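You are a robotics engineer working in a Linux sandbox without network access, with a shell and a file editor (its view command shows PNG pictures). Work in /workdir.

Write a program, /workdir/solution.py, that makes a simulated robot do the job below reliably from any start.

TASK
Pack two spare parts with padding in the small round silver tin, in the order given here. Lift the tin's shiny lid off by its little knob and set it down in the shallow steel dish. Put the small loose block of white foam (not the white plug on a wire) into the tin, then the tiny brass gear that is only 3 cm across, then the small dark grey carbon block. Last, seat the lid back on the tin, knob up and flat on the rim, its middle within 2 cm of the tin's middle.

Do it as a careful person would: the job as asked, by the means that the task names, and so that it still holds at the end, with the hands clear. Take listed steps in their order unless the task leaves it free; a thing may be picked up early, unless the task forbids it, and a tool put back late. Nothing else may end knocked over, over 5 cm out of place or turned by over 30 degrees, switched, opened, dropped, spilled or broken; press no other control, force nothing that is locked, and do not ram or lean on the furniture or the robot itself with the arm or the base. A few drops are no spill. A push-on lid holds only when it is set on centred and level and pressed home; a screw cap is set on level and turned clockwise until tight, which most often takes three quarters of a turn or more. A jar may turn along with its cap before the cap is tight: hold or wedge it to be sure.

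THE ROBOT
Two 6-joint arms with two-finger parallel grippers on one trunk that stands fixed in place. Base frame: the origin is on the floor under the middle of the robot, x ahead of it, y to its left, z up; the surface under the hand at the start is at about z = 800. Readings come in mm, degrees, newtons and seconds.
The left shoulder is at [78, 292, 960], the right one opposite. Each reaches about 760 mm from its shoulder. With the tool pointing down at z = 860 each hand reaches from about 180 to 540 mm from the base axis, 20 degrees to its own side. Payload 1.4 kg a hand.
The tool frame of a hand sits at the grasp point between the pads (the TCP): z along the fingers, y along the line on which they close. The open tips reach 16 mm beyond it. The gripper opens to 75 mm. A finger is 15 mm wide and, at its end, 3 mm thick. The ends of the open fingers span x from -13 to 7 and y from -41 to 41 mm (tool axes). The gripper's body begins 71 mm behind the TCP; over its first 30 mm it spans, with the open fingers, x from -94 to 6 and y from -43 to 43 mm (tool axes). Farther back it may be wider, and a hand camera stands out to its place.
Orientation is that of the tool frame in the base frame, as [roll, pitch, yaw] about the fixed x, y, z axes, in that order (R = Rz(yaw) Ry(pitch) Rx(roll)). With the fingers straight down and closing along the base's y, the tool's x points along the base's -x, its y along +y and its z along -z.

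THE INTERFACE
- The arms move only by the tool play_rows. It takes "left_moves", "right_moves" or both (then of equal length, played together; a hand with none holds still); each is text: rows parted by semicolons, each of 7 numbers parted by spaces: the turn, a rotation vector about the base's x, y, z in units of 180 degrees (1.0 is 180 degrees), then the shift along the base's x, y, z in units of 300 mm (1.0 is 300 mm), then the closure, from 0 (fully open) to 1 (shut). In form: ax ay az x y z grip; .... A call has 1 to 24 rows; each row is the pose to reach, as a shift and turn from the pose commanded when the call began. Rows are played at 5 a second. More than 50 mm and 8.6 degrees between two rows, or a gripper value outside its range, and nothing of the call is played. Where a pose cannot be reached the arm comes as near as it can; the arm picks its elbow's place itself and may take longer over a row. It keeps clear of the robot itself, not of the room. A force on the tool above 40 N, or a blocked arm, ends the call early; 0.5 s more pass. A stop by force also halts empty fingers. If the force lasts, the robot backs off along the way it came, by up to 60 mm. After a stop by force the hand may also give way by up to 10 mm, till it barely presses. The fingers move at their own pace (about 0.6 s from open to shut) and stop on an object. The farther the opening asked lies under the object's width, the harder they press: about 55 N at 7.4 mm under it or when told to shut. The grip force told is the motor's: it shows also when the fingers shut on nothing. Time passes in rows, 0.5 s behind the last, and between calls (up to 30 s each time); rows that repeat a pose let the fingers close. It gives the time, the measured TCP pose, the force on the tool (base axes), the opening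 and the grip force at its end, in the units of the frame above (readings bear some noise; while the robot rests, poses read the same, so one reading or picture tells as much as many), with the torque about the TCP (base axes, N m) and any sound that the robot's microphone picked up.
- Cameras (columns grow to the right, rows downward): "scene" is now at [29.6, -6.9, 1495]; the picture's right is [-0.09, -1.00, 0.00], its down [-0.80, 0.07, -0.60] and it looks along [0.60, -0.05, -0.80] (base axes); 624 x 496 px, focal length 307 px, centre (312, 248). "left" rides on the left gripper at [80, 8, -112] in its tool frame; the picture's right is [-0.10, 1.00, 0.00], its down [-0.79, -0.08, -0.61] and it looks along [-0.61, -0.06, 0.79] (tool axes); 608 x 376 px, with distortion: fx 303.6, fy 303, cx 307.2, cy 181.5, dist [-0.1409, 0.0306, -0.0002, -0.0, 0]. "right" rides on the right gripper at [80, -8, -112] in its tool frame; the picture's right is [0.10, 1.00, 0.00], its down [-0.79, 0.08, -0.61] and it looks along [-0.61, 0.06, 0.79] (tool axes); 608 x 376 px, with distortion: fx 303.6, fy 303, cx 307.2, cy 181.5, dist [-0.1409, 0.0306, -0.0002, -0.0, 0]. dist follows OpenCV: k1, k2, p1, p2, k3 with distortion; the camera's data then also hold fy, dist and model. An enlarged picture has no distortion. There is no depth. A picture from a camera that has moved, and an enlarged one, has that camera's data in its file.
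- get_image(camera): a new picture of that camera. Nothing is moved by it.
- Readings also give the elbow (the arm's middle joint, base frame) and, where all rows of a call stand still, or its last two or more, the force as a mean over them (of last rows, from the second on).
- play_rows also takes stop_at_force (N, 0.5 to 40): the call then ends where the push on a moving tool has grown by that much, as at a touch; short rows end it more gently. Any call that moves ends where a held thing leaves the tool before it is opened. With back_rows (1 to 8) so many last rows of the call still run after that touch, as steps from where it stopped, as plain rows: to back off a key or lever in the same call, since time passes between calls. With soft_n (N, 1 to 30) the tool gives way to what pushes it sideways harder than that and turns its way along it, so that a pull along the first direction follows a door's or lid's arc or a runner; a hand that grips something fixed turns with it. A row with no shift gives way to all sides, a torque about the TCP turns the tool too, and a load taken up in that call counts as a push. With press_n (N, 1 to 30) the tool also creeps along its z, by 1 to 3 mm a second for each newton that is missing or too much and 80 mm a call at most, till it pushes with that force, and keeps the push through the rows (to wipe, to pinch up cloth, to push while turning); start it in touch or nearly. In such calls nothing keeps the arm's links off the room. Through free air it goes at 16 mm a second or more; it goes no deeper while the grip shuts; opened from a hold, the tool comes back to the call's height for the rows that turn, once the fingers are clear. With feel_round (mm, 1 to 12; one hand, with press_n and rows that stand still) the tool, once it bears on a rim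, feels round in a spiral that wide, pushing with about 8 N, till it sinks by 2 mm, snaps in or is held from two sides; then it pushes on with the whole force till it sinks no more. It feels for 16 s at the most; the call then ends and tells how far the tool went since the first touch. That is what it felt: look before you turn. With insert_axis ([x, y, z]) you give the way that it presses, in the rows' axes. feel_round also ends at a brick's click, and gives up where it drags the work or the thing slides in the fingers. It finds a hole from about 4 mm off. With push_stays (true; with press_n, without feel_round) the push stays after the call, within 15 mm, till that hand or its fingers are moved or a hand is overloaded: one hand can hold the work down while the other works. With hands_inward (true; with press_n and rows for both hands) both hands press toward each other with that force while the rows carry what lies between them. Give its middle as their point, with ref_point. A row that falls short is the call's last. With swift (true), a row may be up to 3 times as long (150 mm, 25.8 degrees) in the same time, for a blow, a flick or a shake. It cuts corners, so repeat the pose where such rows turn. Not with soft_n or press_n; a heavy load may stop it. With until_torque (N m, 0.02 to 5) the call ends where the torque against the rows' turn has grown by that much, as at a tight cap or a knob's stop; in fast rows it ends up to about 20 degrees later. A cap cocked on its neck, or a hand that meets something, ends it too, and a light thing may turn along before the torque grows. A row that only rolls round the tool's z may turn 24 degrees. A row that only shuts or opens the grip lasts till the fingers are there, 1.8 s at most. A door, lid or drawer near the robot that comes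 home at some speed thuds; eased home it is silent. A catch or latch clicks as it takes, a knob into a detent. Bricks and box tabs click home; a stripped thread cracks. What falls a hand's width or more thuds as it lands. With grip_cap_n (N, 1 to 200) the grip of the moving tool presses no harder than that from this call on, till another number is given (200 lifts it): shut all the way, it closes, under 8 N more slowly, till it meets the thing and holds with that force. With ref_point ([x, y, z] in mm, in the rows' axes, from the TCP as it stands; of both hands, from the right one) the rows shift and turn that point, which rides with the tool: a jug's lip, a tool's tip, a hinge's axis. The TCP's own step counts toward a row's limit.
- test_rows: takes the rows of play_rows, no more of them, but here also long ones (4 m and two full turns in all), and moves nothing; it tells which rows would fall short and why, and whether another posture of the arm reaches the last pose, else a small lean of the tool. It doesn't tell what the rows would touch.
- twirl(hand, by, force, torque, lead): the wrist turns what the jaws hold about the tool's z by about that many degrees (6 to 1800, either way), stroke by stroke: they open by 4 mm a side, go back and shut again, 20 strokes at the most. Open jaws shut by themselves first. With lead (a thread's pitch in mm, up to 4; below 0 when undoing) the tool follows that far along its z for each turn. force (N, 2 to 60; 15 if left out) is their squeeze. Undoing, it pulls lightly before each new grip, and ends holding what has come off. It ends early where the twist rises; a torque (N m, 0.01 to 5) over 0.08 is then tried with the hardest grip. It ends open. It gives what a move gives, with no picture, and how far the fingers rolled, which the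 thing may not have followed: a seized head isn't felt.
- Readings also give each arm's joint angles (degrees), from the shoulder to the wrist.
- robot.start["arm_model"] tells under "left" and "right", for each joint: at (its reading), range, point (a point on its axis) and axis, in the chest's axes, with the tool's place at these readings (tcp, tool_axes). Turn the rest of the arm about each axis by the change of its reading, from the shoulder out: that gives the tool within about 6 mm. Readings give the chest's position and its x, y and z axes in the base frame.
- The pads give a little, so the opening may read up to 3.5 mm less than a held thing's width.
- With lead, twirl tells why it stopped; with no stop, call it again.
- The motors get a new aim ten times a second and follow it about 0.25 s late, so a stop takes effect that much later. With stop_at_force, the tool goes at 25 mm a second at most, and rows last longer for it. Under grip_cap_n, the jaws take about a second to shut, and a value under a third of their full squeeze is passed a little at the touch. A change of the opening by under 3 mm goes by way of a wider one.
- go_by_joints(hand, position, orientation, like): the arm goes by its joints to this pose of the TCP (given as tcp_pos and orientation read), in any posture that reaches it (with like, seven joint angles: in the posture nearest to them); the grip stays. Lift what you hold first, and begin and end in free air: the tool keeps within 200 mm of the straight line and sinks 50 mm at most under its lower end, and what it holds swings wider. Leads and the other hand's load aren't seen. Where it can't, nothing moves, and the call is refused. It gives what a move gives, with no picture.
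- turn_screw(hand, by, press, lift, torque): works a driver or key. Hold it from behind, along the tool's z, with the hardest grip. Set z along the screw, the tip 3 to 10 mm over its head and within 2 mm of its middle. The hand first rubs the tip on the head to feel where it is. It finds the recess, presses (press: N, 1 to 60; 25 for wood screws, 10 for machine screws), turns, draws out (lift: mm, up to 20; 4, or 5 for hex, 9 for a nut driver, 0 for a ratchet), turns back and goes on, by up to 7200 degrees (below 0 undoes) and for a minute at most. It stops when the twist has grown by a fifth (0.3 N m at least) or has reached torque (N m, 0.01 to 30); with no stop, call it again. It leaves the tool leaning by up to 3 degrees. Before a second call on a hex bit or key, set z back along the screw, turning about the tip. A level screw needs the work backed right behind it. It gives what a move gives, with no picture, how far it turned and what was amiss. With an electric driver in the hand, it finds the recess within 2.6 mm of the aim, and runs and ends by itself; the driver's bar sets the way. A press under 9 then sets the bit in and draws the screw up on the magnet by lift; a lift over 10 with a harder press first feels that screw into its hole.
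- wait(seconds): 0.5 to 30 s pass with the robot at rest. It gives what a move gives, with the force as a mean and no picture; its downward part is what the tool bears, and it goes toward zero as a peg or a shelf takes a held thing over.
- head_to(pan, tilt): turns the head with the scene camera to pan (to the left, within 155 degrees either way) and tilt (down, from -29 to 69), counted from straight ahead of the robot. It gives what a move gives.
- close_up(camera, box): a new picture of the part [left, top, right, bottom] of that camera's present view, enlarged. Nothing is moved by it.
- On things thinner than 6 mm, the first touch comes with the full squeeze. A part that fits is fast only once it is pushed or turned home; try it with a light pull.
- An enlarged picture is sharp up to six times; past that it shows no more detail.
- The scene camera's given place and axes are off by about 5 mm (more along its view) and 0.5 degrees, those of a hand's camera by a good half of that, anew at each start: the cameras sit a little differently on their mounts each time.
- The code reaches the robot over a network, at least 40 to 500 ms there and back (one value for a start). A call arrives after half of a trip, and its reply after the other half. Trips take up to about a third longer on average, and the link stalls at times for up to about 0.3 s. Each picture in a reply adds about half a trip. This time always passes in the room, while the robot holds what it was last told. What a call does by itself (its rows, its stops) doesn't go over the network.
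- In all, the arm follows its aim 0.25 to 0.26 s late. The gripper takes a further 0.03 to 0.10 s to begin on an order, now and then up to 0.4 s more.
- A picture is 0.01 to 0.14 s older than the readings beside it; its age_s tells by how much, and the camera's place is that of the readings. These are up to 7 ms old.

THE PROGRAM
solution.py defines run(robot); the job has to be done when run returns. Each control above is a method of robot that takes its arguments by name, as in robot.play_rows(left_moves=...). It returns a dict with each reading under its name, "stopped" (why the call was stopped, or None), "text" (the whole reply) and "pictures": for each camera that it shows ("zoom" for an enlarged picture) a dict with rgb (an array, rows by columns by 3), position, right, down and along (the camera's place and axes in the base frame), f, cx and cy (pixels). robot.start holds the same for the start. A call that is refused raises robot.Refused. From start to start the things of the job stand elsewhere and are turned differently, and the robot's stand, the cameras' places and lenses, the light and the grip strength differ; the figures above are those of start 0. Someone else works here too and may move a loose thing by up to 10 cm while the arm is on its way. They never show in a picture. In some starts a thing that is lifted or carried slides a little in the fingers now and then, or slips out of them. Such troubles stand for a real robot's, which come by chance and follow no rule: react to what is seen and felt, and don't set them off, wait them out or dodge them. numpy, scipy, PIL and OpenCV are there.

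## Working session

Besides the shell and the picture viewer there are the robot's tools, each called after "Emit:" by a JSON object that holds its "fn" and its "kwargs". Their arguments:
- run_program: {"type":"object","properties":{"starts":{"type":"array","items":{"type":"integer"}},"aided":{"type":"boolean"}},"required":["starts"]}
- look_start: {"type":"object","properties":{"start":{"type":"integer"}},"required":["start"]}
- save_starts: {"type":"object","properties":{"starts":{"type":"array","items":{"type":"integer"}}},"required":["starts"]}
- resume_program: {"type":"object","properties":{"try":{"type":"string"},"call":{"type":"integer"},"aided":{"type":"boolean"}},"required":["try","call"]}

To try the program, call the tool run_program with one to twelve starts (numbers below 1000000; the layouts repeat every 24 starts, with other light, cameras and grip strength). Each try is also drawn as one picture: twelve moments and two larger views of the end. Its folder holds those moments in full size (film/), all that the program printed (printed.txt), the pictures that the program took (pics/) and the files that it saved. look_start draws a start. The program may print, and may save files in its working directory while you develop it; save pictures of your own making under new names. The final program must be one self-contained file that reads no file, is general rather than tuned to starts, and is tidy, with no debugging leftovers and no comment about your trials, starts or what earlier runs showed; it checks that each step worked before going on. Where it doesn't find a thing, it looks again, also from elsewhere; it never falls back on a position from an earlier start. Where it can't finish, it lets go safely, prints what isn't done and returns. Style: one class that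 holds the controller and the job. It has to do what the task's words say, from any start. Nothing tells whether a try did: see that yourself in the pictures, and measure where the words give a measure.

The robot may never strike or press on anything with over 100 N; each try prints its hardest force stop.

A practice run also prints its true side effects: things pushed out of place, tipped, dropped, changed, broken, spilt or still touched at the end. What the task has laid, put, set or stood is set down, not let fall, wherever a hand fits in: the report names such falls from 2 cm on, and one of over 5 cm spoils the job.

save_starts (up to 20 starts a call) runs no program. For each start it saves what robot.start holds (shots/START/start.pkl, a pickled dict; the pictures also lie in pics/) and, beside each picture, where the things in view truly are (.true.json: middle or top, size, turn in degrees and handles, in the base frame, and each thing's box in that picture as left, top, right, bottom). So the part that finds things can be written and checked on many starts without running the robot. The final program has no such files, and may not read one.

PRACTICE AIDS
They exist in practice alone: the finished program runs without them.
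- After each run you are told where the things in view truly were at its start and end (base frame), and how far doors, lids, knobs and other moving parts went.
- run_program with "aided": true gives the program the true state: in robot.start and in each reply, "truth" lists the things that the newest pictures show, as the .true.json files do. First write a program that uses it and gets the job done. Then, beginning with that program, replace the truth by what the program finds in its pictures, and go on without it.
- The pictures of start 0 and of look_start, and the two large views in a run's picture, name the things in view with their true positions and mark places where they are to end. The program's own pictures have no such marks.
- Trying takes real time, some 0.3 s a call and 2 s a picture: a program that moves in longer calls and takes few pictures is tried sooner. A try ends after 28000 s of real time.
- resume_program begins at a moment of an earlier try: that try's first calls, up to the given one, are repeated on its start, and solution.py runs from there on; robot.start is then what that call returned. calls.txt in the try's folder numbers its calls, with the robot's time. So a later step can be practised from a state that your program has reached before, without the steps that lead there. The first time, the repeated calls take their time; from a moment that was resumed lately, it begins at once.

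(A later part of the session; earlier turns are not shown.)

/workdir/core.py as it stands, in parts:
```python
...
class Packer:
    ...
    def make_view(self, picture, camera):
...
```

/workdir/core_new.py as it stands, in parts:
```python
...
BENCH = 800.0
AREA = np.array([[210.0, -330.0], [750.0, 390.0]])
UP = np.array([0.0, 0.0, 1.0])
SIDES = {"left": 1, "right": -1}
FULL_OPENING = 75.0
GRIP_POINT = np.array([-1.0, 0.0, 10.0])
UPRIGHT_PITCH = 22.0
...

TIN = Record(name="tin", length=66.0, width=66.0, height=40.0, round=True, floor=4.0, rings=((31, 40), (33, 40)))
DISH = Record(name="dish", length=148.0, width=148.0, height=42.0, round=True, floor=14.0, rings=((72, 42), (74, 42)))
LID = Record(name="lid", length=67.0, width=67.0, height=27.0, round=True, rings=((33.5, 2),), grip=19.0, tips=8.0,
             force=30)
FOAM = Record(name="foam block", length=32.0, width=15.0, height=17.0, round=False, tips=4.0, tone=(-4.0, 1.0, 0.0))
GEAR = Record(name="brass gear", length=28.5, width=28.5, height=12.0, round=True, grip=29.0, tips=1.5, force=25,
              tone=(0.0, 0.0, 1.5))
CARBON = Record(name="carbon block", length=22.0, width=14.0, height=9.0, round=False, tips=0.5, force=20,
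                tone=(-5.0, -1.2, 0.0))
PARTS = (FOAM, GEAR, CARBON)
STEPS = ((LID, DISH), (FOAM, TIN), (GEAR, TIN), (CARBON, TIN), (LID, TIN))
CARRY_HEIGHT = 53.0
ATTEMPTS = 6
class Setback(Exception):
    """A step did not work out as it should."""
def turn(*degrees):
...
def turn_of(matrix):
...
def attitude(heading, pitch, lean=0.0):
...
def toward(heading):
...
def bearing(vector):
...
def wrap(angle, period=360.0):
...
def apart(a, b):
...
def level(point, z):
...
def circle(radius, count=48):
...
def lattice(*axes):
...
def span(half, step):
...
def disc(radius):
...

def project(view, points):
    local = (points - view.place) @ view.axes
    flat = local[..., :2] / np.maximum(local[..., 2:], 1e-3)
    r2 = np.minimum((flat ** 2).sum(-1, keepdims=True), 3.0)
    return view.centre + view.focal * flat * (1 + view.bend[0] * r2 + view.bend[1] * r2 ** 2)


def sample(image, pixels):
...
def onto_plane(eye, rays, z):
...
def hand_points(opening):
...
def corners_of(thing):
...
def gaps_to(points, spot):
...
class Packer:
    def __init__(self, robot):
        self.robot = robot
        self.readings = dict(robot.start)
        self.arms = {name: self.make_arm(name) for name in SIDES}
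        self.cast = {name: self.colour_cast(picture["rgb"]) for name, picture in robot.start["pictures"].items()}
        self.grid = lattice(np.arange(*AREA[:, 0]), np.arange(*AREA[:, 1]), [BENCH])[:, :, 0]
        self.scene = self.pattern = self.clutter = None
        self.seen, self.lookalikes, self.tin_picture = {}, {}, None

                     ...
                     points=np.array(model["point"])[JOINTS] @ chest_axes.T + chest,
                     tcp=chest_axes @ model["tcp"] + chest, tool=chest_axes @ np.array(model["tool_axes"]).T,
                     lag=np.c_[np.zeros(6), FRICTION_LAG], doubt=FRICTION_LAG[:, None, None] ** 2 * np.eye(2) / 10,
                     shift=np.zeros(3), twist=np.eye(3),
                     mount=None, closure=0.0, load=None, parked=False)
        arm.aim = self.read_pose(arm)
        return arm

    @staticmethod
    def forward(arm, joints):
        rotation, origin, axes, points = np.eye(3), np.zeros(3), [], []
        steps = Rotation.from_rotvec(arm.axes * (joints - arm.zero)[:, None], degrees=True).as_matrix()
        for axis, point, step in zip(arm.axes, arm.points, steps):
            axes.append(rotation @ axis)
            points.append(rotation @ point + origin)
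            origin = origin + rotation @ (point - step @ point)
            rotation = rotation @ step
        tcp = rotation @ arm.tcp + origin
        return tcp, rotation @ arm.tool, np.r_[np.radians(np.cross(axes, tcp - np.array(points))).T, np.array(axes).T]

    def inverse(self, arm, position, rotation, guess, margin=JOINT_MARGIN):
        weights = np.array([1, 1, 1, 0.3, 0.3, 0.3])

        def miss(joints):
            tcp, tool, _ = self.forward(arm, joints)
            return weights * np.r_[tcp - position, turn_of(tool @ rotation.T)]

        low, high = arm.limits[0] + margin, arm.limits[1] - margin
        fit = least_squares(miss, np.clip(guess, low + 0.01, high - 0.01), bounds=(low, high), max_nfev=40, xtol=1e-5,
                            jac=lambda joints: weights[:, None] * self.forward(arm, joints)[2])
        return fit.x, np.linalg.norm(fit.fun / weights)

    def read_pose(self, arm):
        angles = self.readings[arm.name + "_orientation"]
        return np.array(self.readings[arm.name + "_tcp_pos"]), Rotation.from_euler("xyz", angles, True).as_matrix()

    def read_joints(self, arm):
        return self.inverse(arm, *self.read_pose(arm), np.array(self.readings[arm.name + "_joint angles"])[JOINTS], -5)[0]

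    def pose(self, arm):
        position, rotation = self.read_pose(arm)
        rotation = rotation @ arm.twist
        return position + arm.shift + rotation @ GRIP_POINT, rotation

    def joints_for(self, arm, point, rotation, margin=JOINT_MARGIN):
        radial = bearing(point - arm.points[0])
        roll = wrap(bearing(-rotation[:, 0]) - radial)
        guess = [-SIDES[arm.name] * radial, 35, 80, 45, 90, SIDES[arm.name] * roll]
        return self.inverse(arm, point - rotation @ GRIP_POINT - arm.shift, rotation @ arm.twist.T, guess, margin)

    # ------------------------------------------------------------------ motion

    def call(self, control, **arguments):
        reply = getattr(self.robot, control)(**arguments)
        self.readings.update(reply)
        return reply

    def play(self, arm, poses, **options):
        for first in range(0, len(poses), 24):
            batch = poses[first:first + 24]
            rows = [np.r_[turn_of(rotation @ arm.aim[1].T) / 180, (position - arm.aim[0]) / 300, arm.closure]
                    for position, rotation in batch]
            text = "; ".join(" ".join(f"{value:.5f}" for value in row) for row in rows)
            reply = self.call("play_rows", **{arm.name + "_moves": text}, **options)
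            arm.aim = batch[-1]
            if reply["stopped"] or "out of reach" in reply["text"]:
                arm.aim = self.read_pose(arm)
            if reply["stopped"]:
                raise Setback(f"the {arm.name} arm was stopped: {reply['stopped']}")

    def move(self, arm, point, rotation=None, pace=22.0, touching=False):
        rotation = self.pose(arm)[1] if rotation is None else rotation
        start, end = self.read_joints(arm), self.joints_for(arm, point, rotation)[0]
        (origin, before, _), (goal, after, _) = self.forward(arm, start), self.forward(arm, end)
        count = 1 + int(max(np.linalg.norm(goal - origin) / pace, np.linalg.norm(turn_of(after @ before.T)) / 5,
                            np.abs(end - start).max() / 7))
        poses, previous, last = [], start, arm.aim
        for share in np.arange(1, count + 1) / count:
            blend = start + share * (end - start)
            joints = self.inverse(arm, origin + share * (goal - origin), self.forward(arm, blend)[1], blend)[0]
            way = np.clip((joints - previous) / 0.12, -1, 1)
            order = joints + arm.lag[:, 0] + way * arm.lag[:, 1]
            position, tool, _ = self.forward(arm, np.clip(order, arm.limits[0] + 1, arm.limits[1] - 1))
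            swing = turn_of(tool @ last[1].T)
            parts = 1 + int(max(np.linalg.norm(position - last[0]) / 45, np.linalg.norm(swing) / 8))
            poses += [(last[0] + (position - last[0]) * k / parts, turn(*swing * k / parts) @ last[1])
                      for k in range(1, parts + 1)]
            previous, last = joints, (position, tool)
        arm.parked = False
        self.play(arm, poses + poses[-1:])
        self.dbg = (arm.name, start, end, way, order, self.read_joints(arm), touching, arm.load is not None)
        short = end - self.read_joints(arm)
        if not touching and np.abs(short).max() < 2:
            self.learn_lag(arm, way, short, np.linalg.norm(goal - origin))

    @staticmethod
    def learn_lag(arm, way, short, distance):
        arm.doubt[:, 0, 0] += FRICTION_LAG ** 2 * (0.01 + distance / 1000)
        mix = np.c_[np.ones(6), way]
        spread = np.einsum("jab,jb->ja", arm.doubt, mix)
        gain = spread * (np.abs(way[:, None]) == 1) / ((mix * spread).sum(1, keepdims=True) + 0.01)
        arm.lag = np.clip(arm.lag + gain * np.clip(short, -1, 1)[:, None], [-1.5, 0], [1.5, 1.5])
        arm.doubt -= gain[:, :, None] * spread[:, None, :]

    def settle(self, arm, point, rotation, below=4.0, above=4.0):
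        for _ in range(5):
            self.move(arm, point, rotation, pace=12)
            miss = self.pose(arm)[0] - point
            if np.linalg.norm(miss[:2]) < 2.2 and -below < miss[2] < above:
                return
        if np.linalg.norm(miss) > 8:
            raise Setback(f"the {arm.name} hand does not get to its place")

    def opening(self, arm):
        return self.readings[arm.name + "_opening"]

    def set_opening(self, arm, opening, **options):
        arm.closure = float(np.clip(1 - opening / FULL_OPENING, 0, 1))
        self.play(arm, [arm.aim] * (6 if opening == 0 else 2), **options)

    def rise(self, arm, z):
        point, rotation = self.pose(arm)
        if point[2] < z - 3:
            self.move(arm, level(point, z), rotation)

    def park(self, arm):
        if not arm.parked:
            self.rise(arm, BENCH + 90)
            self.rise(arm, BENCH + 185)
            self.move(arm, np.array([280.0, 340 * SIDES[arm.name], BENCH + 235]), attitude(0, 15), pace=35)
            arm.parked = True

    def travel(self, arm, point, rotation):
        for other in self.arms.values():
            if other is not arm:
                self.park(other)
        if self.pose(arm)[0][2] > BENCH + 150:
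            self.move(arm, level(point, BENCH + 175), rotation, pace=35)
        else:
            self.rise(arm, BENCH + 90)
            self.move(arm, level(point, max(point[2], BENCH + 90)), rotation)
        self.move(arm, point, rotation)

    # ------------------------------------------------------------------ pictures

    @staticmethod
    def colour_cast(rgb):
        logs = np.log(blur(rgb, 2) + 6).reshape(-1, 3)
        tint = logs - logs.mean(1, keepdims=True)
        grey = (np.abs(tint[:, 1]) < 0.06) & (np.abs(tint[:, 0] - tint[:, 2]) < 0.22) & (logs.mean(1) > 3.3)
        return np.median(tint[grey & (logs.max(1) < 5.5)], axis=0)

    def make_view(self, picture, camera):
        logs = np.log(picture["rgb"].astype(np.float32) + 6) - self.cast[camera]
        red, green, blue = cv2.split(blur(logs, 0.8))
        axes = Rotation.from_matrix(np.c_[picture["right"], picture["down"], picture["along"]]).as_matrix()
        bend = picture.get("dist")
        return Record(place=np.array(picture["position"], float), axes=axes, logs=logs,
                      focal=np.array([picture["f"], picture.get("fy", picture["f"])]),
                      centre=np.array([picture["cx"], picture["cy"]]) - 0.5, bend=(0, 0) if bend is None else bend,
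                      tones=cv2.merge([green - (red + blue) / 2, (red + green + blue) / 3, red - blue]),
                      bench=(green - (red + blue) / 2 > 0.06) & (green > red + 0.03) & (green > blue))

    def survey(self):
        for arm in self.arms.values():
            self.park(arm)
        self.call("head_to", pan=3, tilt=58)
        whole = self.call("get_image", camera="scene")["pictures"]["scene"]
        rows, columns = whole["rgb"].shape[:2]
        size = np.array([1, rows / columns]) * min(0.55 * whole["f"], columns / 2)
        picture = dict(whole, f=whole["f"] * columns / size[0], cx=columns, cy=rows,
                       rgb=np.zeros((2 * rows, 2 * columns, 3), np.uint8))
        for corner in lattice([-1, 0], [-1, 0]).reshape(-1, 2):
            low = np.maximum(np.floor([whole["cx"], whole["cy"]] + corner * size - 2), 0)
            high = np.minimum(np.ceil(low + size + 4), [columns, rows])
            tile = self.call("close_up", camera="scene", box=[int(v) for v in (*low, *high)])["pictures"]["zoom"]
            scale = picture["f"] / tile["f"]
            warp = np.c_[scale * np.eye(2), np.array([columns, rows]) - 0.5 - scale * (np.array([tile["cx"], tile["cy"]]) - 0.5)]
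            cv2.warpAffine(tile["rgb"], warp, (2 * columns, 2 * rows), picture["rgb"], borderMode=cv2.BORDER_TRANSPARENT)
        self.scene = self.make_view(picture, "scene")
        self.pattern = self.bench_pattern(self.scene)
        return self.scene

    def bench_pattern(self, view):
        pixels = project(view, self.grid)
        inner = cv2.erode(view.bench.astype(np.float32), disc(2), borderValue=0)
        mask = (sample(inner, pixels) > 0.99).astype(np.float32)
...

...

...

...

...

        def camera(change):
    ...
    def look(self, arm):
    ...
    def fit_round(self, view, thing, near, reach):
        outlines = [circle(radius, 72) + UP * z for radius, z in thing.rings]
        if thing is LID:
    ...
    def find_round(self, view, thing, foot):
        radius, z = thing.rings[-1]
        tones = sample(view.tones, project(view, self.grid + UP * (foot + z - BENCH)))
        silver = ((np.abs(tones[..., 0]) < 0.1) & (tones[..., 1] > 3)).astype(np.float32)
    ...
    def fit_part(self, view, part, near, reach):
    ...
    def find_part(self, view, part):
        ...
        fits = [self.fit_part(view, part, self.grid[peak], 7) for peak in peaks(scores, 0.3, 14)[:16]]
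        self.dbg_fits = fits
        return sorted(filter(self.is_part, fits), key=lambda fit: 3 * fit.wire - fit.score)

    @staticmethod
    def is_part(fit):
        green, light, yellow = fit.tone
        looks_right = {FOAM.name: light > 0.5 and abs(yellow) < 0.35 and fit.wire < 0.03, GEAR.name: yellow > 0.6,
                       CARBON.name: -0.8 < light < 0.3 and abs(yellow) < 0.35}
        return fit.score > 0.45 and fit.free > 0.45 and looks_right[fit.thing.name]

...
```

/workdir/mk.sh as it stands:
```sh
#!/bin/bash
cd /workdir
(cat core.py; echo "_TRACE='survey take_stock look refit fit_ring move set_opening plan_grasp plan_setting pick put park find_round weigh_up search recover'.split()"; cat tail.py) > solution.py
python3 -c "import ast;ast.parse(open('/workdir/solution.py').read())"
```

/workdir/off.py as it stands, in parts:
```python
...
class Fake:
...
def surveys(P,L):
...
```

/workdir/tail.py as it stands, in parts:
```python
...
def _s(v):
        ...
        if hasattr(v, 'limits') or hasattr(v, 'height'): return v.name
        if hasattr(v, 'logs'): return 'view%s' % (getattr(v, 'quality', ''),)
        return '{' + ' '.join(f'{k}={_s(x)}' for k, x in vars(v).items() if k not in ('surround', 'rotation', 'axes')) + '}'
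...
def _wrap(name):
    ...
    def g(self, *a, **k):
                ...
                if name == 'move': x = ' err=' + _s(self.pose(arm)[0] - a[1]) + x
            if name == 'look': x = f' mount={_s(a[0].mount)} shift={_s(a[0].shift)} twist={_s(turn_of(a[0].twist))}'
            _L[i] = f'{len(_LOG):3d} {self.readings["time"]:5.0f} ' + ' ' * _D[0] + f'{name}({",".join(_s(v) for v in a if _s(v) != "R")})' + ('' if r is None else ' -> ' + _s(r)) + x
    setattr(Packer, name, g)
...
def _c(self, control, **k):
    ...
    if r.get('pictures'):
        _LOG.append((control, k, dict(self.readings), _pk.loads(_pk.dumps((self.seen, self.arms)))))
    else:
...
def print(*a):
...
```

```bash
cd /workdir; python3 - <<'E'
s=open('core_new.py').read()
s=s.replace("rings=((31, 40), (33, 40)))","rim=40.0)").replace('''length=66.0, width=66.0''','length=65.0, width=65.0')
s=s.replace("length=148.0, width=148.0, height=42.0, round=True, floor=14.0, rings=((72, 42), (74, 42)))","length=149.0, width=149.0, height=42.0, round=True, floor=14.0, rim=42.0)")
s=s.replace("rings=((33.5, 2),), grip=19.0, tips=8.0,\n             force=30)","rim=2.0, grip=19.0, tips=8.5, force=30)")
s=s.replace("outlines = [circle(radius, 72) + UP * z for radius, z in thing.rings]","outlines = [circle(thing.width / 2, 72) + UP * thing.rim]")
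s=s.replace("radius, z = thing.rings[-1]\n","radius = thing.width / 2\n").replace("UP * (foot + z - BENCH)","UP * (foot + thing.rim - BENCH)")
s=s.replace("self.seen, self.lookalikes, self.tin_picture = {}, {}, None","self.seen, self.last_seen, self.lookalikes = {}, {}, {}\n        self.handled, self.packed, self.tin_picture = [], [], None")
s=s.replace('''def project(view, points):''','''def peaks(scores, least, radius):
    tops = np.argwhere((scores >= cv2.dilate(scores, np.ones((2 * radius + 1,) * 2, np.uint8))) & (scores > least))
    kept = []
    for top in sorted(map(tuple, tops), key=lambda index: -scores[index]):
        if all(apart(top, other) > radius for other in kept):
            kept.append(top)
    return kept


def project(view, points):''')
s=s.replace("bench=(green - (red + blue) / 2 > 0.06) & (green > red + 0.03) & (green > blue))","bench=np.float32((green - (red + blue) / 2 > 0.06) & (green > red + 0.03) & (green > blue)))")
s=s.replace("view.bench.astype(np.float32)","view.bench")
s=s.replace('''        reply = getattr(self.robot, control)(**arguments)
''','''        try:
            reply = getattr(self.robot, control)(**arguments)
        except self.robot.Refused as refusal:
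            raise Setback(f"{control} was refused: {refusal}") from refusal
''')
s=s.replace('''            if reply["stopped"]:
                raise Setback(f"the {arm.name} arm was stopped: {reply['stopped']}")
''','''            if arm.load and not self.holds(arm, arm.load.thing):
                lost, arm.load = arm.load.thing, None
                raise Setback(f"the {lost.name} slipped out of the fingers")
            if reply["stopped"]:
                raise Setback(f"the {arm.name} arm was stopped: {reply['stopped']}")
''')
s=s.replace('''        for _ in range(5):
            self.move(arm, point, rotation, pace=12)
''','''        for _ in range(5):
            self.move(arm, point + UP * (above - below) / 2, rotation, pace=12)
''')
s=s.replace('''    def set_opening(self''','''    def holds(self, arm, thing):
        return self.opening(arm) > 4 and self.readings[arm.name + "_finger_force"] > (0.9 if thing is FOAM else 4)

    def set_opening(self''')
a=s.index('    @staticmethod\n    def tin_is_open')
s=s[:a]+'''    @staticmethod
    def has_open_rim(view, at):
        rings = np.array([circle(radius) for radius in (27, 30, 31, 32, 33)]) + level(at, BENCH + TIN.rim)
        light = sample(view.tones, project(view, rings))[..., 1]
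        return np.median(light[1:].max(0) - light[0]) > 0.35

    def look_into_tin(self, view, tin):
        points = tin.at + lattice(span(28, 1), span(28, 1), [TIN.rim])[:, :, 0]
        tones, inside = sample(view.tones, project(view, points)), apart(points, tin.at) < 28.5
        tones[..., 1] -= np.percentile(tones[inside][:, 1], 40)
        marks = [(FOAM, (tones[..., 1] > 0.4) & (tones[..., 2] < 0.25)), (GEAR, tones[..., 2] > 0.5)]
        if view is self.scene and CARBON not in self.handled:
            self.tin_picture = tones
        elif view is self.scene:
            marks.append((CARBON, (np.abs(tones - self.tin_picture).max(-1) > 0.3) & (tones[..., 1] < 0.2)))
        found = {}
        self.dbg_marks = []
        for part, mark in marks:
            mark = cv2.morphologyEx((mark & inside).astype(np.uint8), cv2.MORPH_OPEN, disc(1)) > 0
            self.dbg_marks.append(int(mark.sum()))
            if mark.sum() > 60 and part in self.handled:
                top = onto_plane(view.place, points[mark].mean(0) - view.place, BENCH + TIN.floor + 0.8 * part.height)
                found[part.name] = Record(thing=part, at=level(top, BENCH + TIN.floor), heading=bearing(top - tin.at) + 90)
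        return found

    def choose(self, thing, fits):
        last = self.last_seen.get(thing.name)
        fits = [fit for fit in fits if fit.score > thing.least]
        return min(fits, key=lambda fit: (apart(fit.at, last.at) / 500 if last else 0) - fit.score, default=None)

    def find_tin_and_lid(self, view, dish):
        tin = self.choose(TIN, [fit for fit in self.find_round(view, TIN, BENCH) if self.has_open_rim(view, fit.at)])
        if self.holder(LID):
            return tin, None
        lids = [fit for fit in self.find_round(view, LID, BENCH + TIN.rim) if not self.has_open_rim(view, fit.at)]
        if tin is not None:
            lids = [fit for fit in lids if apart(fit.at, tin.at) < 30]
            lids += [fit for fit in self.find_round(view, LID, BENCH) if apart(fit.at, tin.at) > 60]
            lids += [self.fit_round(view, LID, dish.at + UP * DISH.floor, 30)] if dish else []
            return tin, self.choose(LID, lids)
        lid, tin = self.choose(LID, lids), self.last_seen.get(TIN.name)
        if lid is None or (tin is not None and apart(lid.at, tin.at) < 30):
            return lid and tin, lid
        return Record(thing=TIN, at=level(lid.at, BENCH), heading=0.0), lid

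    def find_loose(self, view, part):
        fits = self.find_part(view, part)
        others = self.lookalikes.get(part.name, [])
        best = self.choose(part, [fit for fit in fits if self.is_part(fit) and all(apart(fit.at, at) > 12 for at in others)])
        if best is not None and view is self.scene:
            self.lookalikes.setdefault(part.name, [fit.at for fit in fits if apart(fit.at, best.at) > 30])
        self.dbg_fits.append((part.name, best, fits))
        return best

    def read_view(self, view):
        self.dbg_fits = []
        dish = self.choose(DISH, self.find_round(view, DISH, BENCH))
        tin, lid = self.find_tin_and_lid(view, dish)
        inside = self.look_into_tin(view, tin) if tin else {}
        spots = [dish, tin, lid]
        for part in PARTS:
            packed = inside.get(part.name)
            if part in self.packed or (packed and self.lies_in(part, TIN)):
                spots.append(packed)
            elif not self.holder(part):
                spots.append(self.find_loose(view, part) or packed)
        return {spot.thing.name: spot for spot in spots if spot}

    def views(self):
        yield self.survey()
        for arm in self.arms.values():
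            for x, y in ((320, 150), (440, 60)) if arm.load is None else ():
                point = np.array([x, y * SIDES[arm.name], BENCH + 180])
                self.travel(arm, point, attitude(bearing(point - arm.points[0]), 15))
                view = self.look(arm)
                view.bench[int(project(view, self.pose(arm)[0])[1]) - 15:] = 0
                yield view

    def take_stock(self, *wanted):
        self.last_seen.update(self.seen)
        found = {}
        for view in self.views():
            found = {**self.read_view(view), **found}
            if all(thing.name in found or self.holder(thing) for thing in wanted):
                break
        self.seen = {**{part.name: self.seen[part.name] for part in PARTS if self.lies_in(part, TIN)}, **found}
        self.map_clutter()

    def spot(self, thing):
        if thing.name not in self.seen:
            raise Setback(f"the {thing.name} is not to be seen")
        return self.seen[thing.name]

    def holder(self, thing):
        return next((arm for arm in self.arms.values() if arm.load and arm.load.thing is thing), None)

    def lies_in(self, thing, vessel):
        if thing.name not in self.seen or vessel.name not in self.seen:
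            return False
        spot, middle = self.seen[thing.name], self.seen[vessel.name].at
        slack = 35 if vessel is DISH else 8 if thing is LID else 30
        return spot.at[2] > BENCH and apart(spot.at, middle) < slack

    # ------------------------------------------------------------------ planning

    def gap(self, points, *ignored):
        return min([gaps_to(points, spot).min() for spot in self.seen.values() if spot.thing not in ignored], default=99)

    def map_clutter(self):
        things = (sample(self.scene.bench, project(self.scene, self.grid)) < 0.5).astype(np.uint8)
        for spot in self.seen.values():
            for z in np.linspace(0, spot.thing.height, 3):
                middle = onto_plane(self.scene.place, spot.at + UP * z - self.scene.place, BENCH)
                things[apart(self.grid, middle) < spot.thing.length / 2 + 8] = 0
        self.clutter = cv2.dilate(cv2.morphologyEx(things, cv2.MORPH_OPEN, disc(5)), disc(15)).astype(np.float32)

    def crowding(self, points, *ignored):
        hidden = sample(self.scene.bench, project(self.scene, points[None]))[0] < 0.5
        over = sample(self.clutter, points[None, :, 1::-1] - AREA[0, ::-1])[0] > 0.5
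        return (hidden & over & (points[:, 2] < BENCH + 130)).sum() + 3 * max(7 - self.gap(points, *ignored), 0)

    def reaches(self, arm, point, rotation):
        return self.joints_for(arm, point, rotation)[1] < 1

    def grasps(self, arm, spot):
        thing, radial = spot.thing, bearing(spot.at - arm.points[0])
        if thing.round:
            ways = [(radial + roll, thing.grip, 0) for roll in span(105, 15)]
        else:
            ways = [(spot.heading + quarter + skew, thing.length if quarter % 180 else thing.width,
                     abs(skew) / 2 + (12 if quarter % 180 else 0)) for quarter in (0, 90, 180, 270) for skew in span(20, 10)]
        for heading, width, awkward in ways:
            roll, hand = wrap(heading - radial), hand_points(width + 18) - GRIP_POINT
            for pitch in (8, 15, 22, 27, 32, 37, 42) if abs(roll) < 108 else ():
                rotation = attitude(heading, pitch)
                point = spot.at + UP * (thing.tips - (hand @ rotation[2]).min())
                cost = (awkward + abs(roll) / 15 + abs(pitch - UPRIGHT_PITCH) / 3
                        + self.crowding(hand @ rotation.T + point, thing, *[TIN] * (thing is LID)))
                yield Record(arm=arm, point=point, rotation=rotation, width=width, pitch=pitch, heading=heading, cost=cost)

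    def plan_grasp(self, spot, vessel):
        for grasp in sorted((g for arm in self.arms.values() for g in self.grasps(arm, spot)), key=lambda g: g.cost):
            arm, there = grasp.arm, level(vessel.at, BENCH + CARRY_HEIGHT) + grasp.point - spot.at
            outward = attitude(bearing(there - arm.points[0]), grasp.pitch)
            if self.reaches(arm, grasp.point + UP * 35, grasp.rotation) and self.reaches(arm, there, outward):
                return grasp
        raise Setback(f"the {spot.thing.name} is out of reach")

    def lid_settings(self, arm, vessel):
        foot = vessel.at + UP * (DISH.floor if vessel.thing is DISH else TIN.rim)
        radial, hand = bearing(foot - arm.points[0]), hand_points(LID.grip + 25) - GRIP_POINT
        for roll in span(60, 15):
            rotation = attitude(radial + roll, arm.load.pitch)
            point = foot - rotation @ arm.load.foot
            yield Record(point=point, rotation=rotation, way=UP, level=foot[2],
                         cost=abs(roll) / 15 + self.crowding(hand @ rotation.T + point, TIN))

    def places_in_tin(self, load, upright, tin):
        if load.thing is FOAM:
            return [(side * upright @ load.axes[:, 1], 16, 0, lean) for side in (-1, 1) for lean in (10, 15, 20)]
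        if load.thing is GEAR:
            away = toward(bearing(tin.at - self.spot(FOAM).at))
            return [(away, offset, 0, lean) for offset in (5, 7, 9) for lean in (0, 8, 16)]
        on_gear = self.spot(GEAR).at - tin.at
        return [(toward(bearing(on_gear)), min(apart(on_gear, 0 * UP), 6), GEAR.height, 0)]

    def part_settings(self, arm, tin):
        load, radial = arm.load, bearing(tin.at - arm.points[0])
        hand, body = hand_points(load.width + 4) - GRIP_POINT, corners_of(load.thing) @ load.axes.T + load.foot
        for roll in span(90, 15):
            upright = attitude(radial + roll, load.pitch)
            for side, offset, lift, lean in self.places_in_tin(load, upright, tin):
                tilt, floor = turn(*lean * np.cross(side, UP)), BENCH + TIN.floor + lift
                rotation = tilt @ upright
                point = level(tin.at + offset * side - rotation @ load.foot, floor - (body @ rotation[2]).min())
                gap = self.gap(np.r_[hand, body] @ rotation.T + point, GEAR)
                cost = abs(roll) / 30 + lean / 5 - 3 * min(gap, 3) + self.crowding(hand @ rotation.T + point, TIN, *PARTS)
                yield Record(point=point, rotation=rotation, way=tilt @ UP, level=floor, cost=cost, gap=gap,
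                             why=(roll, offset, lift, lean))

    def plan_setting(self, arm, vessel):
        settings = self.lid_settings if arm.load.thing is LID else self.part_settings
        held = self.pose(arm)[1]
        for setting in sorted(settings(arm, vessel), key=lambda s: s.cost + np.linalg.norm(turn_of(s.rotation @ held.T)) / 40):
            setting.hover = setting.point + setting.way * (BENCH + CARRY_HEIGHT - setting.level) / setting.way[2]
            if self.reaches(arm, setting.point, setting.rotation) and self.reaches(arm, setting.hover, setting.rotation):
                return setting
        raise Setback(f"the {vessel.thing.name} is out of reach")

    # ------------------------------------------------------------------ handling

    def confirm(self, arm, thing):
        spot, view = self.spot(thing), self.look(arm)
        fit = self.fit_part(view, thing, spot.at, 14) if thing in PARTS else self.fit_round(view, thing, spot.at, 12)
        turned = abs(wrap(fit.heading - spot.heading, 180))
        self.dbg_fit = fit
        if fit.score < 0.8 * thing.least or apart(fit.at, spot.at) > (7 if view.registered else 13) or turned > 25:
            raise Setback(f"the {thing.name} is no longer where it was seen")
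        moved, spot.at = fit.at - spot.at, fit.at
        return moved

    def pick(self, thing, vessel):
        spot = self.spot(thing)
        grasp = self.plan_grasp(spot, self.spot(vessel))
        arm, point = grasp.arm, grasp.point
        self.set_opening(arm, FULL_OPENING)
        self.travel(arm, point + UP * 50, grasp.rotation)
        point = point + self.confirm(arm, thing)
        self.set_opening(arm, grasp.width + 18)
        self.settle(arm, point + UP * 24, grasp.rotation)
        point = point + self.confirm(arm, thing)
        self.settle(arm, point, grasp.rotation, below=4.5, above=1.5)
        if thing is FOAM:
            self.set_opening(arm, grasp.width - 8)
        else:
            self.set_opening(arm, 0, grip_cap_n=thing.force)
        if not self.holds(arm, thing) or self.opening(arm) > grasp.width + 9:
            self.set_opening(arm, grasp.width + 18)
            raise Setback(f"the fingers missed the {thing.name}")
        point, rotation = self.pose(arm)
        heading = grasp.heading + 90 * round(wrap(spot.heading - grasp.heading) / 90)
        foot = spot.at + rotation[:, 1] * ((point - spot.at) @ rotation[:, 1])
        arm.load = Record(thing=thing, width=grasp.width, pitch=grasp.pitch, foot=(foot - point) @ rotation,
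                          axes=rotation.T @ turn(0, 0, heading), origin=(point, rotation))
        self.last_seen[thing.name] = self.seen.pop(thing.name)
        self.handled.append(thing)
        self.rise(arm, BENCH + CARRY_HEIGHT + point[2] - spot.at[2], pace=12)
        return arm

    def put(self, arm, vessel):
        load, setting = arm.load, self.plan_setting(arm, self.spot(vessel))
        if arm.parked:
            self.travel(arm, setting.hover, setting.rotation)
        else:
            self.move(arm, setting.hover, setting.rotation, pace=16)
        moved = self.confirm(arm, vessel)
        point, hover = setting.point + moved, setting.hover + moved
        self.settle(arm, hover - setting.way * 4, setting.rotation)
        self.move(arm, point + setting.way * 6, setting.rotation, pace=6)
        for push in (2, 6):
            self.move(arm, point - setting.way * push, setting.rotation, pace=4, touching=True)
            held, rotation = self.pose(arm)
            if held[2] < point[2] + 2:
                break
        if held[2] > point[2] + (9 if load.thing is LID else 17):
            self.move(arm, hover, setting.rotation, pace=8)
            raise Setback(f"something keeps the {load.thing.name} from going down")
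        self.release(arm)
        self.seen[load.thing.name] = Record(thing=load.thing, at=level(held + rotation @ load.foot, setting.level),
                                            heading=bearing(rotation @ load.axes[:, 0]))
        self.move(arm, hover + setting.way * 8, setting.rotation, pace=8)

    def release(self, arm):
        load, arm.load = arm.load, None
        self.set_opening(arm, load.width + (25 if load.thing is LID else 5))

    def leave(self, arm):
        try:
            if arm.load:
                self.travel(arm, *arm.load.origin)
                self.release(arm)
            self.park(arm)
        except Setback as setback:
            print(f"While clearing the {arm.name} hand: {setback}.")

    def run(self):
        steps, attempts = list(STEPS), 0
        while steps and attempts <= ATTEMPTS:
            attempts += 1
            try:
                self.take_stock(*steps[0])
                if self.lies_in(*steps[0]):
                    self.packed.append(steps.pop(0)[0])
                    attempts = 1
                if steps and attempts <= ATTEMPTS:
                    thing, vessel = steps[0]
                    self.put(self.holder(thing) or self.pick(thing, vessel), vessel)
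            except Setback as setback:
                print(f"Setback: {setback}.")
        for arm in self.arms.values():
            self.leave(arm)
        for thing, vessel in steps:
            print(f"Not done: the {thing.name} is not put {'on' if (thing, vessel) == (LID, TIN) else 'in'} the {vessel.name}.")
        if not steps:
            print("The foam, the gear and the carbon block are in the tin, and the lid is on.")


def run(robot):
    Packer(robot).run()
'''
s=s.replace('''        self.dbg_fits = fits
        return sorted(filter(self.is_part, fits), key=lambda fit: 3 * fit.wire - fit.score)
''','''        return fits
''')
s=s.replace('return fit.score > 0.45 and fit.free > 0.45','return fit.free > 0.45')
s=s.replace('''    def rise(self, arm, z):
        point, rotation = self.pose(arm)
        if point[2] < z - 3:
            self.move(arm, level(point, z), rotation)''','''    def rise(self, arm, z, pace=22.0):
        point, rotation = self.pose(arm)
        if point[2] < z - 3:
            self.move(arm, level(point, z), rotation, pace)''')
s=s.replace("floor=4.0, rim=40.0)","floor=4.0, rim=40.0, least=0.15)").replace("floor=14.0, rim=42.0)","floor=14.0, rim=42.0, least=0.1)").replace("tips=8.5, force=30)","tips=8.5, force=30,\n             least=0.12)")
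s=s.replace("tone=(-4.0, 1.0, 0.0))","least=0.5,\n              tone=(-4.0, 1.0, 0.0))").replace("tone=(0.0, 0.0, 1.5))","least=0.5, tone=(0.0, 0.0, 1.5))").replace("tone=(-5.0, -1.2, 0.0))","least=0.45, tone=(-5.0, -1.2, 0.0))")
open('core.py','w').write(s)
s=open('tail.py').read()
s=s.replace("            if name == 'look':","""            if name == 'confirm' and hasattr(self, 'dbg_fit'): x = ' fit=' + _s(self.dbg_fit.at) + _s(self.dbg_fit.heading) + ' score=' + _s(self.dbg_fit.score)
            if name == 'read_view' and r != 'EXC':
                x = ' '.join(f"{n[:4]}{_s(v.at)}{_s(getattr(v, 'score', ''))}" for n, v in r.items()) + f' marks={getattr(self, "dbg_marks", "")}'; r_ = r
            if name == 'look':""").replace("('' if r is None else","('' if r is None or name == 'read_view' else")
s=s.replace("(self.seen, self.arms)","(self.seen, self.arms, self.last_seen, self.lookalikes, self.handled, self.packed, self.tin_picture)")
s=s.replace("if hasattr(v, 'logs')","if hasattr(v, 'thing') and hasattr(v, 'at'): return v.thing.name[:4] + _s(v.at)\n        if hasattr(v, 'logs')")
open('tail.py','w').write(s)
s=open('mk.sh').read()
import re
s=re.sub(r"_TRACE='[^']*'","_TRACE='take_stock read_view look confirm move set_opening plan_grasp plan_setting pick put'",s)
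open('mk.sh','w').write(s)
E
rm core_new.py; ./mk.sh; python3 - <<'E'
from off import *
import time
P,st,L=load('runs/009_start0')
for k,(i,v,r) in enumerate(surveys(P,L)):
    t=time.time()
    P.handled=[LID,FOAM,GEAR,CARBON][:k]; P.last_seen.update(P.seen)
    P.seen=f=P.read_view(v)
    print(i,' '.join(f"{n[:4]}{s.at.round(1).tolist()}{getattr(s,'score',0):.2f}" for n,s in f.items()),P.dbg_marks,round(time.time()-t,1))
    if k==0:
        for n,b,fs in P.dbg_fits: print('  ',n,[(f.at[:2].tolist(),round(float(f.score),2),f.tone.round(2).tolist().__repr__()[:0],round(f.free,2).item(),round(f.wire,2).item(),bool(P.is_part(f))) for f in fs if f.score>.3])
    if k==5 or k==0: print('  empty dish',P.fit_round(v,LID,f['dish'].at+UP*14,30).score)
E
```

```text
5 dish[549.6, -31.0, 800.0]0.56 tin[412.0, -2.1, 800.0]0.00 lid[412.0, -2.1, 840.0]0.37 foam[377.5, -139.0, 800.0]0.82 bras[382.0, 219.0, 800.0]0.83 carb[502.5, 205.5, 800.0]0.66 [571, 0] 4.1
   foam block [([378.5, -141.0], 0.8, '', 1.0, 0.0, True), ([377.5, -139.0], 0.82, '', 1.0, 0.0, True), ([720.5, 38.5], 0.34, '', 0.89, 0.08, False), ([421.5, -223.0], 0.62, '', 0.73, 0.26, False), ([283.0, 124.5], 0.44, '', 0.77, 0.0, False), ([756.0, 16.5], 0.42, '', 0.86, 0.03, False), ([374.5, -250.5], 0.48, '', 0.62, 0.33, False), ([627.0, -131.0], 0.62, '', 0.82, 0.03, True), ([537.0, -178.0], 0.46, '', 0.58, 0.33, False), ([204.5, -171.0], 0.32, '', 0.42, 0.0, False), ([604.5, -153.0], 0.5, '', 0.56, 0.08, False), ([613.0, 312.0], 0.36, '', 0.53, 0.32, False), ([285.0, -326.0], 0.35, '', 0.62, 0.0, True), ([415.0, -21.0], 0.36, '', 0.53, 0.0, True), ([443.0, -25.0], 0.38, '', 0.53, 0.0, True)]
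   brass gear [([423.0, -223.5], 0.59, '', 0.72, 0.23, True), ([382.0, 219.0], 0.83, '', 1.0, 0.0, True), ([720.0, 41.5], 0.31, '', 0.91, 0.03, False), ([605.0, -153.5], 0.64, '', 0.56, 0.05, True), ([614.0, 315.0], 0.31, '', 0.47, 0.33, True)]
   carbon block [([502.5, 205.5], 0.66, '', 0.95, 0.01, True), ([719.0, 43.5], 0.54, '', 0.9, 0.04, False), ([750.0, 17.0], 0.48, '', 0.78, 0.05, False), ([363.5, -255.5], 0.39, '', 0.62, 0.36, False), ([631.0, -103.5], 0.34, '', 0.48, 0.0, True), ([528.5, -177.5], 0.39, '', 0.64, 0.33, False), ([368.5, -143.0], 0.32, '', 0.62, 0.0, True), ([608.0, -149.5], 0.55, '', 0.54, 0.01, False)]
  empty dish 0.058929265
36 dish[549.6, -31.0, 800.0]0.56 tin[411.0, -1.8, 800.0]0.64 lid[551.0, -32.4, 814.0]0.29 foam[377.5, -139.0, 800.0]0.82 bras[382.0, 219.0, 800.0]0.83 carb[502.5, 205.5, 800.0]0.65 [0, 0] 4.3
68 dish[549.7, -30.9, 800.0]0.56 tin[411.2, -0.7, 800.0]0.64 lid[551.1, -32.5, 814.0]0.29 foam[428.7, 10.0, 804.0]0.00 bras[382.0, 219.0, 800.0]0.83 carb[502.5, 205.5, 800.0]0.65 [484, 0] 3.6
99 dish[549.6, -31.0, 800.0]0.56 tin[411.9, 0.0, 800.0]0.64 lid[551.0, -32.4, 814.0]0.29 foam[433.9, 8.1, 804.0]0.00 bras[408.9, -2.0, 804.0]0.00 carb[502.5, 205.5, 800.0]0.65 [575, 474] 2.3
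131 dish[549.7, -30.9, 800.0]0.56 tin[411.9, 0.0, 800.0]0.62 lid[551.1, -32.5, 814.0]0.29 foam[435.2, 7.7, 804.0]0.00 bras[407.5, 3.0, 804.0]0.00 carb[410.1, -7.4, 804.0]0.00 [695, 206, 371] 2.8
159 dish[549.7, -31.0, 800.0]0.56 tin[411.9, 0.0, 800.0]0.62 lid[412.4, -1.0, 840.0]0.38 foam[430.7, 4.6, 804.0]0.00 carb[423.1, 3.4, 804.0]0.00 [611, 0, 866] 0.8
  empty dish 0.058048695
```

```bash
cd /workdir; python3 - <<'E'
s=open('core.py').read()
s=s.replace("GEAR.name: yellow > 0.6,","GEAR.name: yellow > 0.6 and green > -0.2,")
s=s.replace("inside = self.look_into_tin(view, tin) if tin else {}","inside = self.look_into_tin(view, tin) if tin and self.has_open_rim(view, tin.at) else {}")
s=s.replace('''                found[part.name] = Record(thing=part, at=level(top, BENCH + TIN.floor), heading=bearing(top - tin.at) + 90)
''','''                side, expected = bearing(top - tin.at), self.seen.get(part.name)
                at = tin.at + toward(side) * min(apart(top, tin.at), 17) + UP * TIN.floor
                as_expected = self.lies_in(part, TIN) and apart(at, expected.at) < 12
                found[part.name] = expected if as_expected else Record(thing=part, at=at, heading=side + 90)
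''')
open('core.py','w').write(s)
E
cat > t6.py <<'E'
from off import *
import time
N={'dross tin':TIN,'plug':LID,'steel parts dish':DISH,'foam piece':FOAM,'brass pinion':GEAR,'carbon brush':CARBON}
import json,glob
def truth(k):
    T={}
    for kk in (k,k+24):
        for f in glob.glob(f'shots/{kk}/pics/*.true.json'):
            d=json.load(open(f)); d=d if isinstance(d,list) else d.get('things',d)
            for t in d: T.setdefault(t['name'],t)
    return T
for k in range(24):
    st=pickle.load(open(f'shots/{k}/start.pkl','rb')); P=Packer(Fake(st)); T=truth(k)
    P.scene=P.make_view(st['pictures']['scene'],'scene'); P.scene.bench[:]=1
    for n,th in N.items():
        if n not in T: continue
        at=level(T[n]['centre'],840 if th is LID else 800); h=120 if th is FOAM else T[n].get('yaw',0)
        if th is CARBON: at=at-7*toward(h)
        P.seen[th.name]=Record(thing=th,at=at,heading=0 if th.round else h%180)
    P.map_clutter(); o=f'{k:2d} {P.seen["tin"].at[:2]}'; t0=time.time()
    for th,ve in STEPS:
        if th.name not in P.seen: o+=' | unseen'; P.seen[th.name]=Record(thing=th,at=P.seen['tin'].at+[0,0,4],heading=0); continue
        try:
            spot=P.seen[th.name]; g=P.plan_grasp(spot,P.seen[ve.name]); a=g.arm
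            o+=f' | {a.name[0]} r{wrap(g.heading-bearing(spot.at-a.points[0])):.0f} p{g.pitch} w{g.width:.0f} c{g.cost:.0f}'
            h=g.heading+90*round(wrap(spot.heading-g.heading)/90)
            a.load=Record(thing=th,width=g.width,pitch=g.pitch,foot=(spot.at-g.point)@g.rotation,axes=g.rotation.T@turn(0,0,h)); del P.seen[th.name]
            P.pose=lambda arm:(g.point,g.rotation)
            s=P.plan_setting(a,P.seen[ve.name])
            if th is not LID: o+=f' ({s.why[0]:.0f},{s.why[1]:.0f},{s.why[3]} g{s.gap:.1f})'
            P.seen[th.name]=Record(thing=th,at=level(s.point+s.rotation@a.load.foot,s.level),heading=bearing(s.rotation@a.load.axes[:,0])); a.load=None
        except Setback as e: o+=' FAIL '+str(e); break
    print(o)
E
python3 t6.py
```

```text
 0 [410.   0.] | r r0 p22 w19 c0 | l r-6 p22 w15 c0 (0,16,15 g2.3) | l r0 p22 w29 c0 (-90,9,8 g1.1) | l r72 p22 w14 c5 (90,6,0 g3.5) | r r0 p22 w19 c0
 1 [410. -50.] | r r0 p22 w19 c0 | l r-3 p27 w15 c2 (0,16,20 g1.7) | l r0 p22 w29 c0 (-90,9,8 g1.1) | r r4 p27 w14 c2 (15,6,0 g2.9) | r r0 p22 w19 c0
 2 [410.   0.] | r r0 p22 w19 c0 | l r-6 p22 w15 c0 (0,16,15 g2.3) | l r0 p22 w29 c0 (-90,9,8 g1.1) | l r-47 p22 w14 c3 (0,6,0 g2.6) | r r0 p22 w19 c0
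 3 [410.   0.] | r r0 p22 w19 c0 | l r-6 p22 w15 c0 (0,16,15 g2.3) | l r0 p22 w29 c0 (-90,9,8 g1.1) | l r7 p22 w14 c0 (0,6,0 g2.6) | r r0 p22 w19 c0
 4 [410.   0.] | r r0 p22 w19 c0 | l r-6 p22 w15 c0 (0,16,15 g2.3) | l r0 p22 w29 c0 (-90,9,8 g1.1) | l r27 p32 w14 c5 (0,6,0 g2.4) | r r0 p22 w19 c0
 5 [460.   0.] | l r0 p37 w19 c5 | l r-10 p22 w15 c1 (0,16,15 g2.3) | l r0 p22 w29 c0 (-90,9,8 g1.1) | l r-17 p22 w22 c13 (-75,6,0 g4.2) | l r0 p32 w19 c3
 6 [410.   0.] | r r0 p22 w19 c0 | l r-6 p22 w15 c0 (0,16,15 g2.3) | l r0 p22 w29 c0 (-90,9,8 g1.1) | l r23 p22 w14 c7 (0,6,0 g2.6) | r r0 p22 w19 c0
 7 [410. -50.] | r r0 p22 w19 c0 | l r-3 p27 w15 c2 (0,16,20 g1.7) | l r0 p22 w29 c0 (-90,9,8 g1.1) | r r-4 p22 w14 c0 (15,6,0 g2.9) | r r0 p22 w19 c0
 8 [360. -50.] | r r0 p22 w19 c0 | l r2 p22 w15 c0 (0,16,15 g2.3) | l r0 p22 w29 c0 (-90,9,8 g1.1) | r r-38 p22 w14 c3 (0,6,0 g3.4) | r r0 p22 w19 c0
 9 [410.   0.] | r r0 p22 w19 c0 | l r-6 p22 w15 c0 (0,16,15 g2.3) | l r-30 p22 w29 c2 (-90,9,8 g1.1) | l r62 p22 w14 c4 (90,6,0 g3.5) | r r0 p22 w19 c0
10 [410. -50.] | r r0 p22 w19 c0 | l r-3 p27 w15 c2 (0,16,20 g1.7) | l r0 p22 w29 c0 (90,9,8 g1.1) | l r48 p22 w14 c3 (0,6,0 g2.6) | r r0 p22 w19 c0
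11 [410. -50.] | r r0 p22 w19 c0 | l r-3 p27 w15 c2 (0,16,20 g1.7) | r r-15 p22 w29 c1 (0,9,0 g-0.4) | l r35 p22 w14 c2 (0,6,0 g2.6) | r r0 p22 w19 c0
12 [410. -50.] | r r0 p22 w19 c0 | l r-3 p27 w15 c2 (0,16,20 g1.7) | l r0 p22 w29 c0 (90,9,8 g1.1) | l r-45 p22 w14 c3 (0,6,0 g2.6) | r r0 p22 w19 c0
13 [360.  50.] | l r0 p22 w19 c0 | l r-4 p22 w15 c0 (0,16,15 g2.3) | l r0 p22 w29 c0 (-90,9,8 g1.1) | l r-83 p22 w14 c6 (0,6,0 g2.6) | l r0 p22 w19 c0
14 [410.   0.] | l r0 p27 w19 c2 | l r-6 p22 w15 c0 (0,16,15 g2.3) | l r0 p22 w29 c0 (-90,9,8 g1.1) | l r61 p22 w14 c4 (90,6,0 g3.5) | l r0 p22 w19 c0
15 [410. -50.] | l r0 p27 w19 c2 | l r-3 p27 w15 c2 (0,16,20 g1.7) | l r0 p22 w29 c0 (-90,9,8 g1.1) | l r0 p22 w14 c0 (0,6,0 g2.6) | l r0 p27 w19 c2
16 [460. -50.] | r r0 p27 w19 c2 | l r-7 p32 w15 c4 (0,16,15 g-0.1) | l r0 p22 w29 c0 (60,9,0 g-0.9) | l r17 p22 w14 c1 (0,6,0 g2.6) | r r0 p27 w19 c2
17 [460.   0.] | r r0 p32 w19 c3 | l r-10 p22 w15 c1 (0,16,15 g2.3) | l r0 p22 w29 c0 (-90,9,8 g1.1) | r r37 p22 w14 c2 (15,6,0 g3.3) | r r0 p32 w19 c3
18 [460. -50.] | r r0 p32 w19 c3 | l r-7 p32 w15 c4 (0,16,15 g-0.1) | l r0 p22 w29 c0 (60,9,0 g-0.9) | l r55 p22 w14 c4 (0,6,0 g2.6) | r r0 p27 w19 c2
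19 [460.   0.] | r r0 p32 w19 c3 | l r-10 p22 w15 c1 (0,16,15 g2.3) | l r0 p22 w29 c0 (-90,9,8 g1.1) | l r-25 p22 w14 c2 (0,6,0 g2.6) | r r0 p32 w19 c3
20 [360. -50.] | r r0 p22 w19 c0 | l r2 p22 w15 c0 (0,16,15 g2.3) | l r0 p22 w29 c0 (-90,9,8 g1.1) | r r-34 p22 w14 c2 (0,6,0 g3.4) | r r0 p22 w19 c0
21 [410.   0.] | r r0 p22 w19 c0 | l r-6 p22 w15 c0 (0,16,15 g2.3) | l r0 p22 w29 c0 (-90,9,8 g1.1) | l r-32 p22 w14 c2 (0,6,0 g2.6) | r r0 p22 w19 c0
22 [360. -50.] | l r0 p22 w19 c0 | l r2 p22 w15 c0 (0,16,15 g2.3) | l r0 p22 w29 c0 (-90,9,8 g1.1) | l r-44 p22 w14 c3 (0,6,0 g2.6) | l r0 p22 w19 c0
23 [410.   0.] | r r0 p22 w19 c0 | l r-6 p22 w15 c0 (0,16,15 g2.3) | l r0 p22 w29 c0 (-90,9,8 g1.1) | l r20 p22 w14 c1 (0,6,0 g2.6) | r r0 p22 w19 c0
```

```bash
cd /workdir; ./mk.sh; cat > summ.py <<'E'
import sys,re,glob,pickle,numpy as np
for d in sorted(glob.glob(f'runs/{sys.argv[1]}_start*'),key=lambda s:int(s.split('start')[1])):
    try: L=open(d+'/log.txt').read().split('\n')
    except Exception: print(d,'no log'); continue
    T=[l for l in L if l.startswith('      T')]
    print(d.split('/')[1], T[-1][8:] if T else '')
    for l in L:
        if ('PRINT' in l and 'lid is on' not in l) or '!!' in l or 'Error' in l: print('   ',l.strip()[:200])
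E
```

```text
(no output)
```

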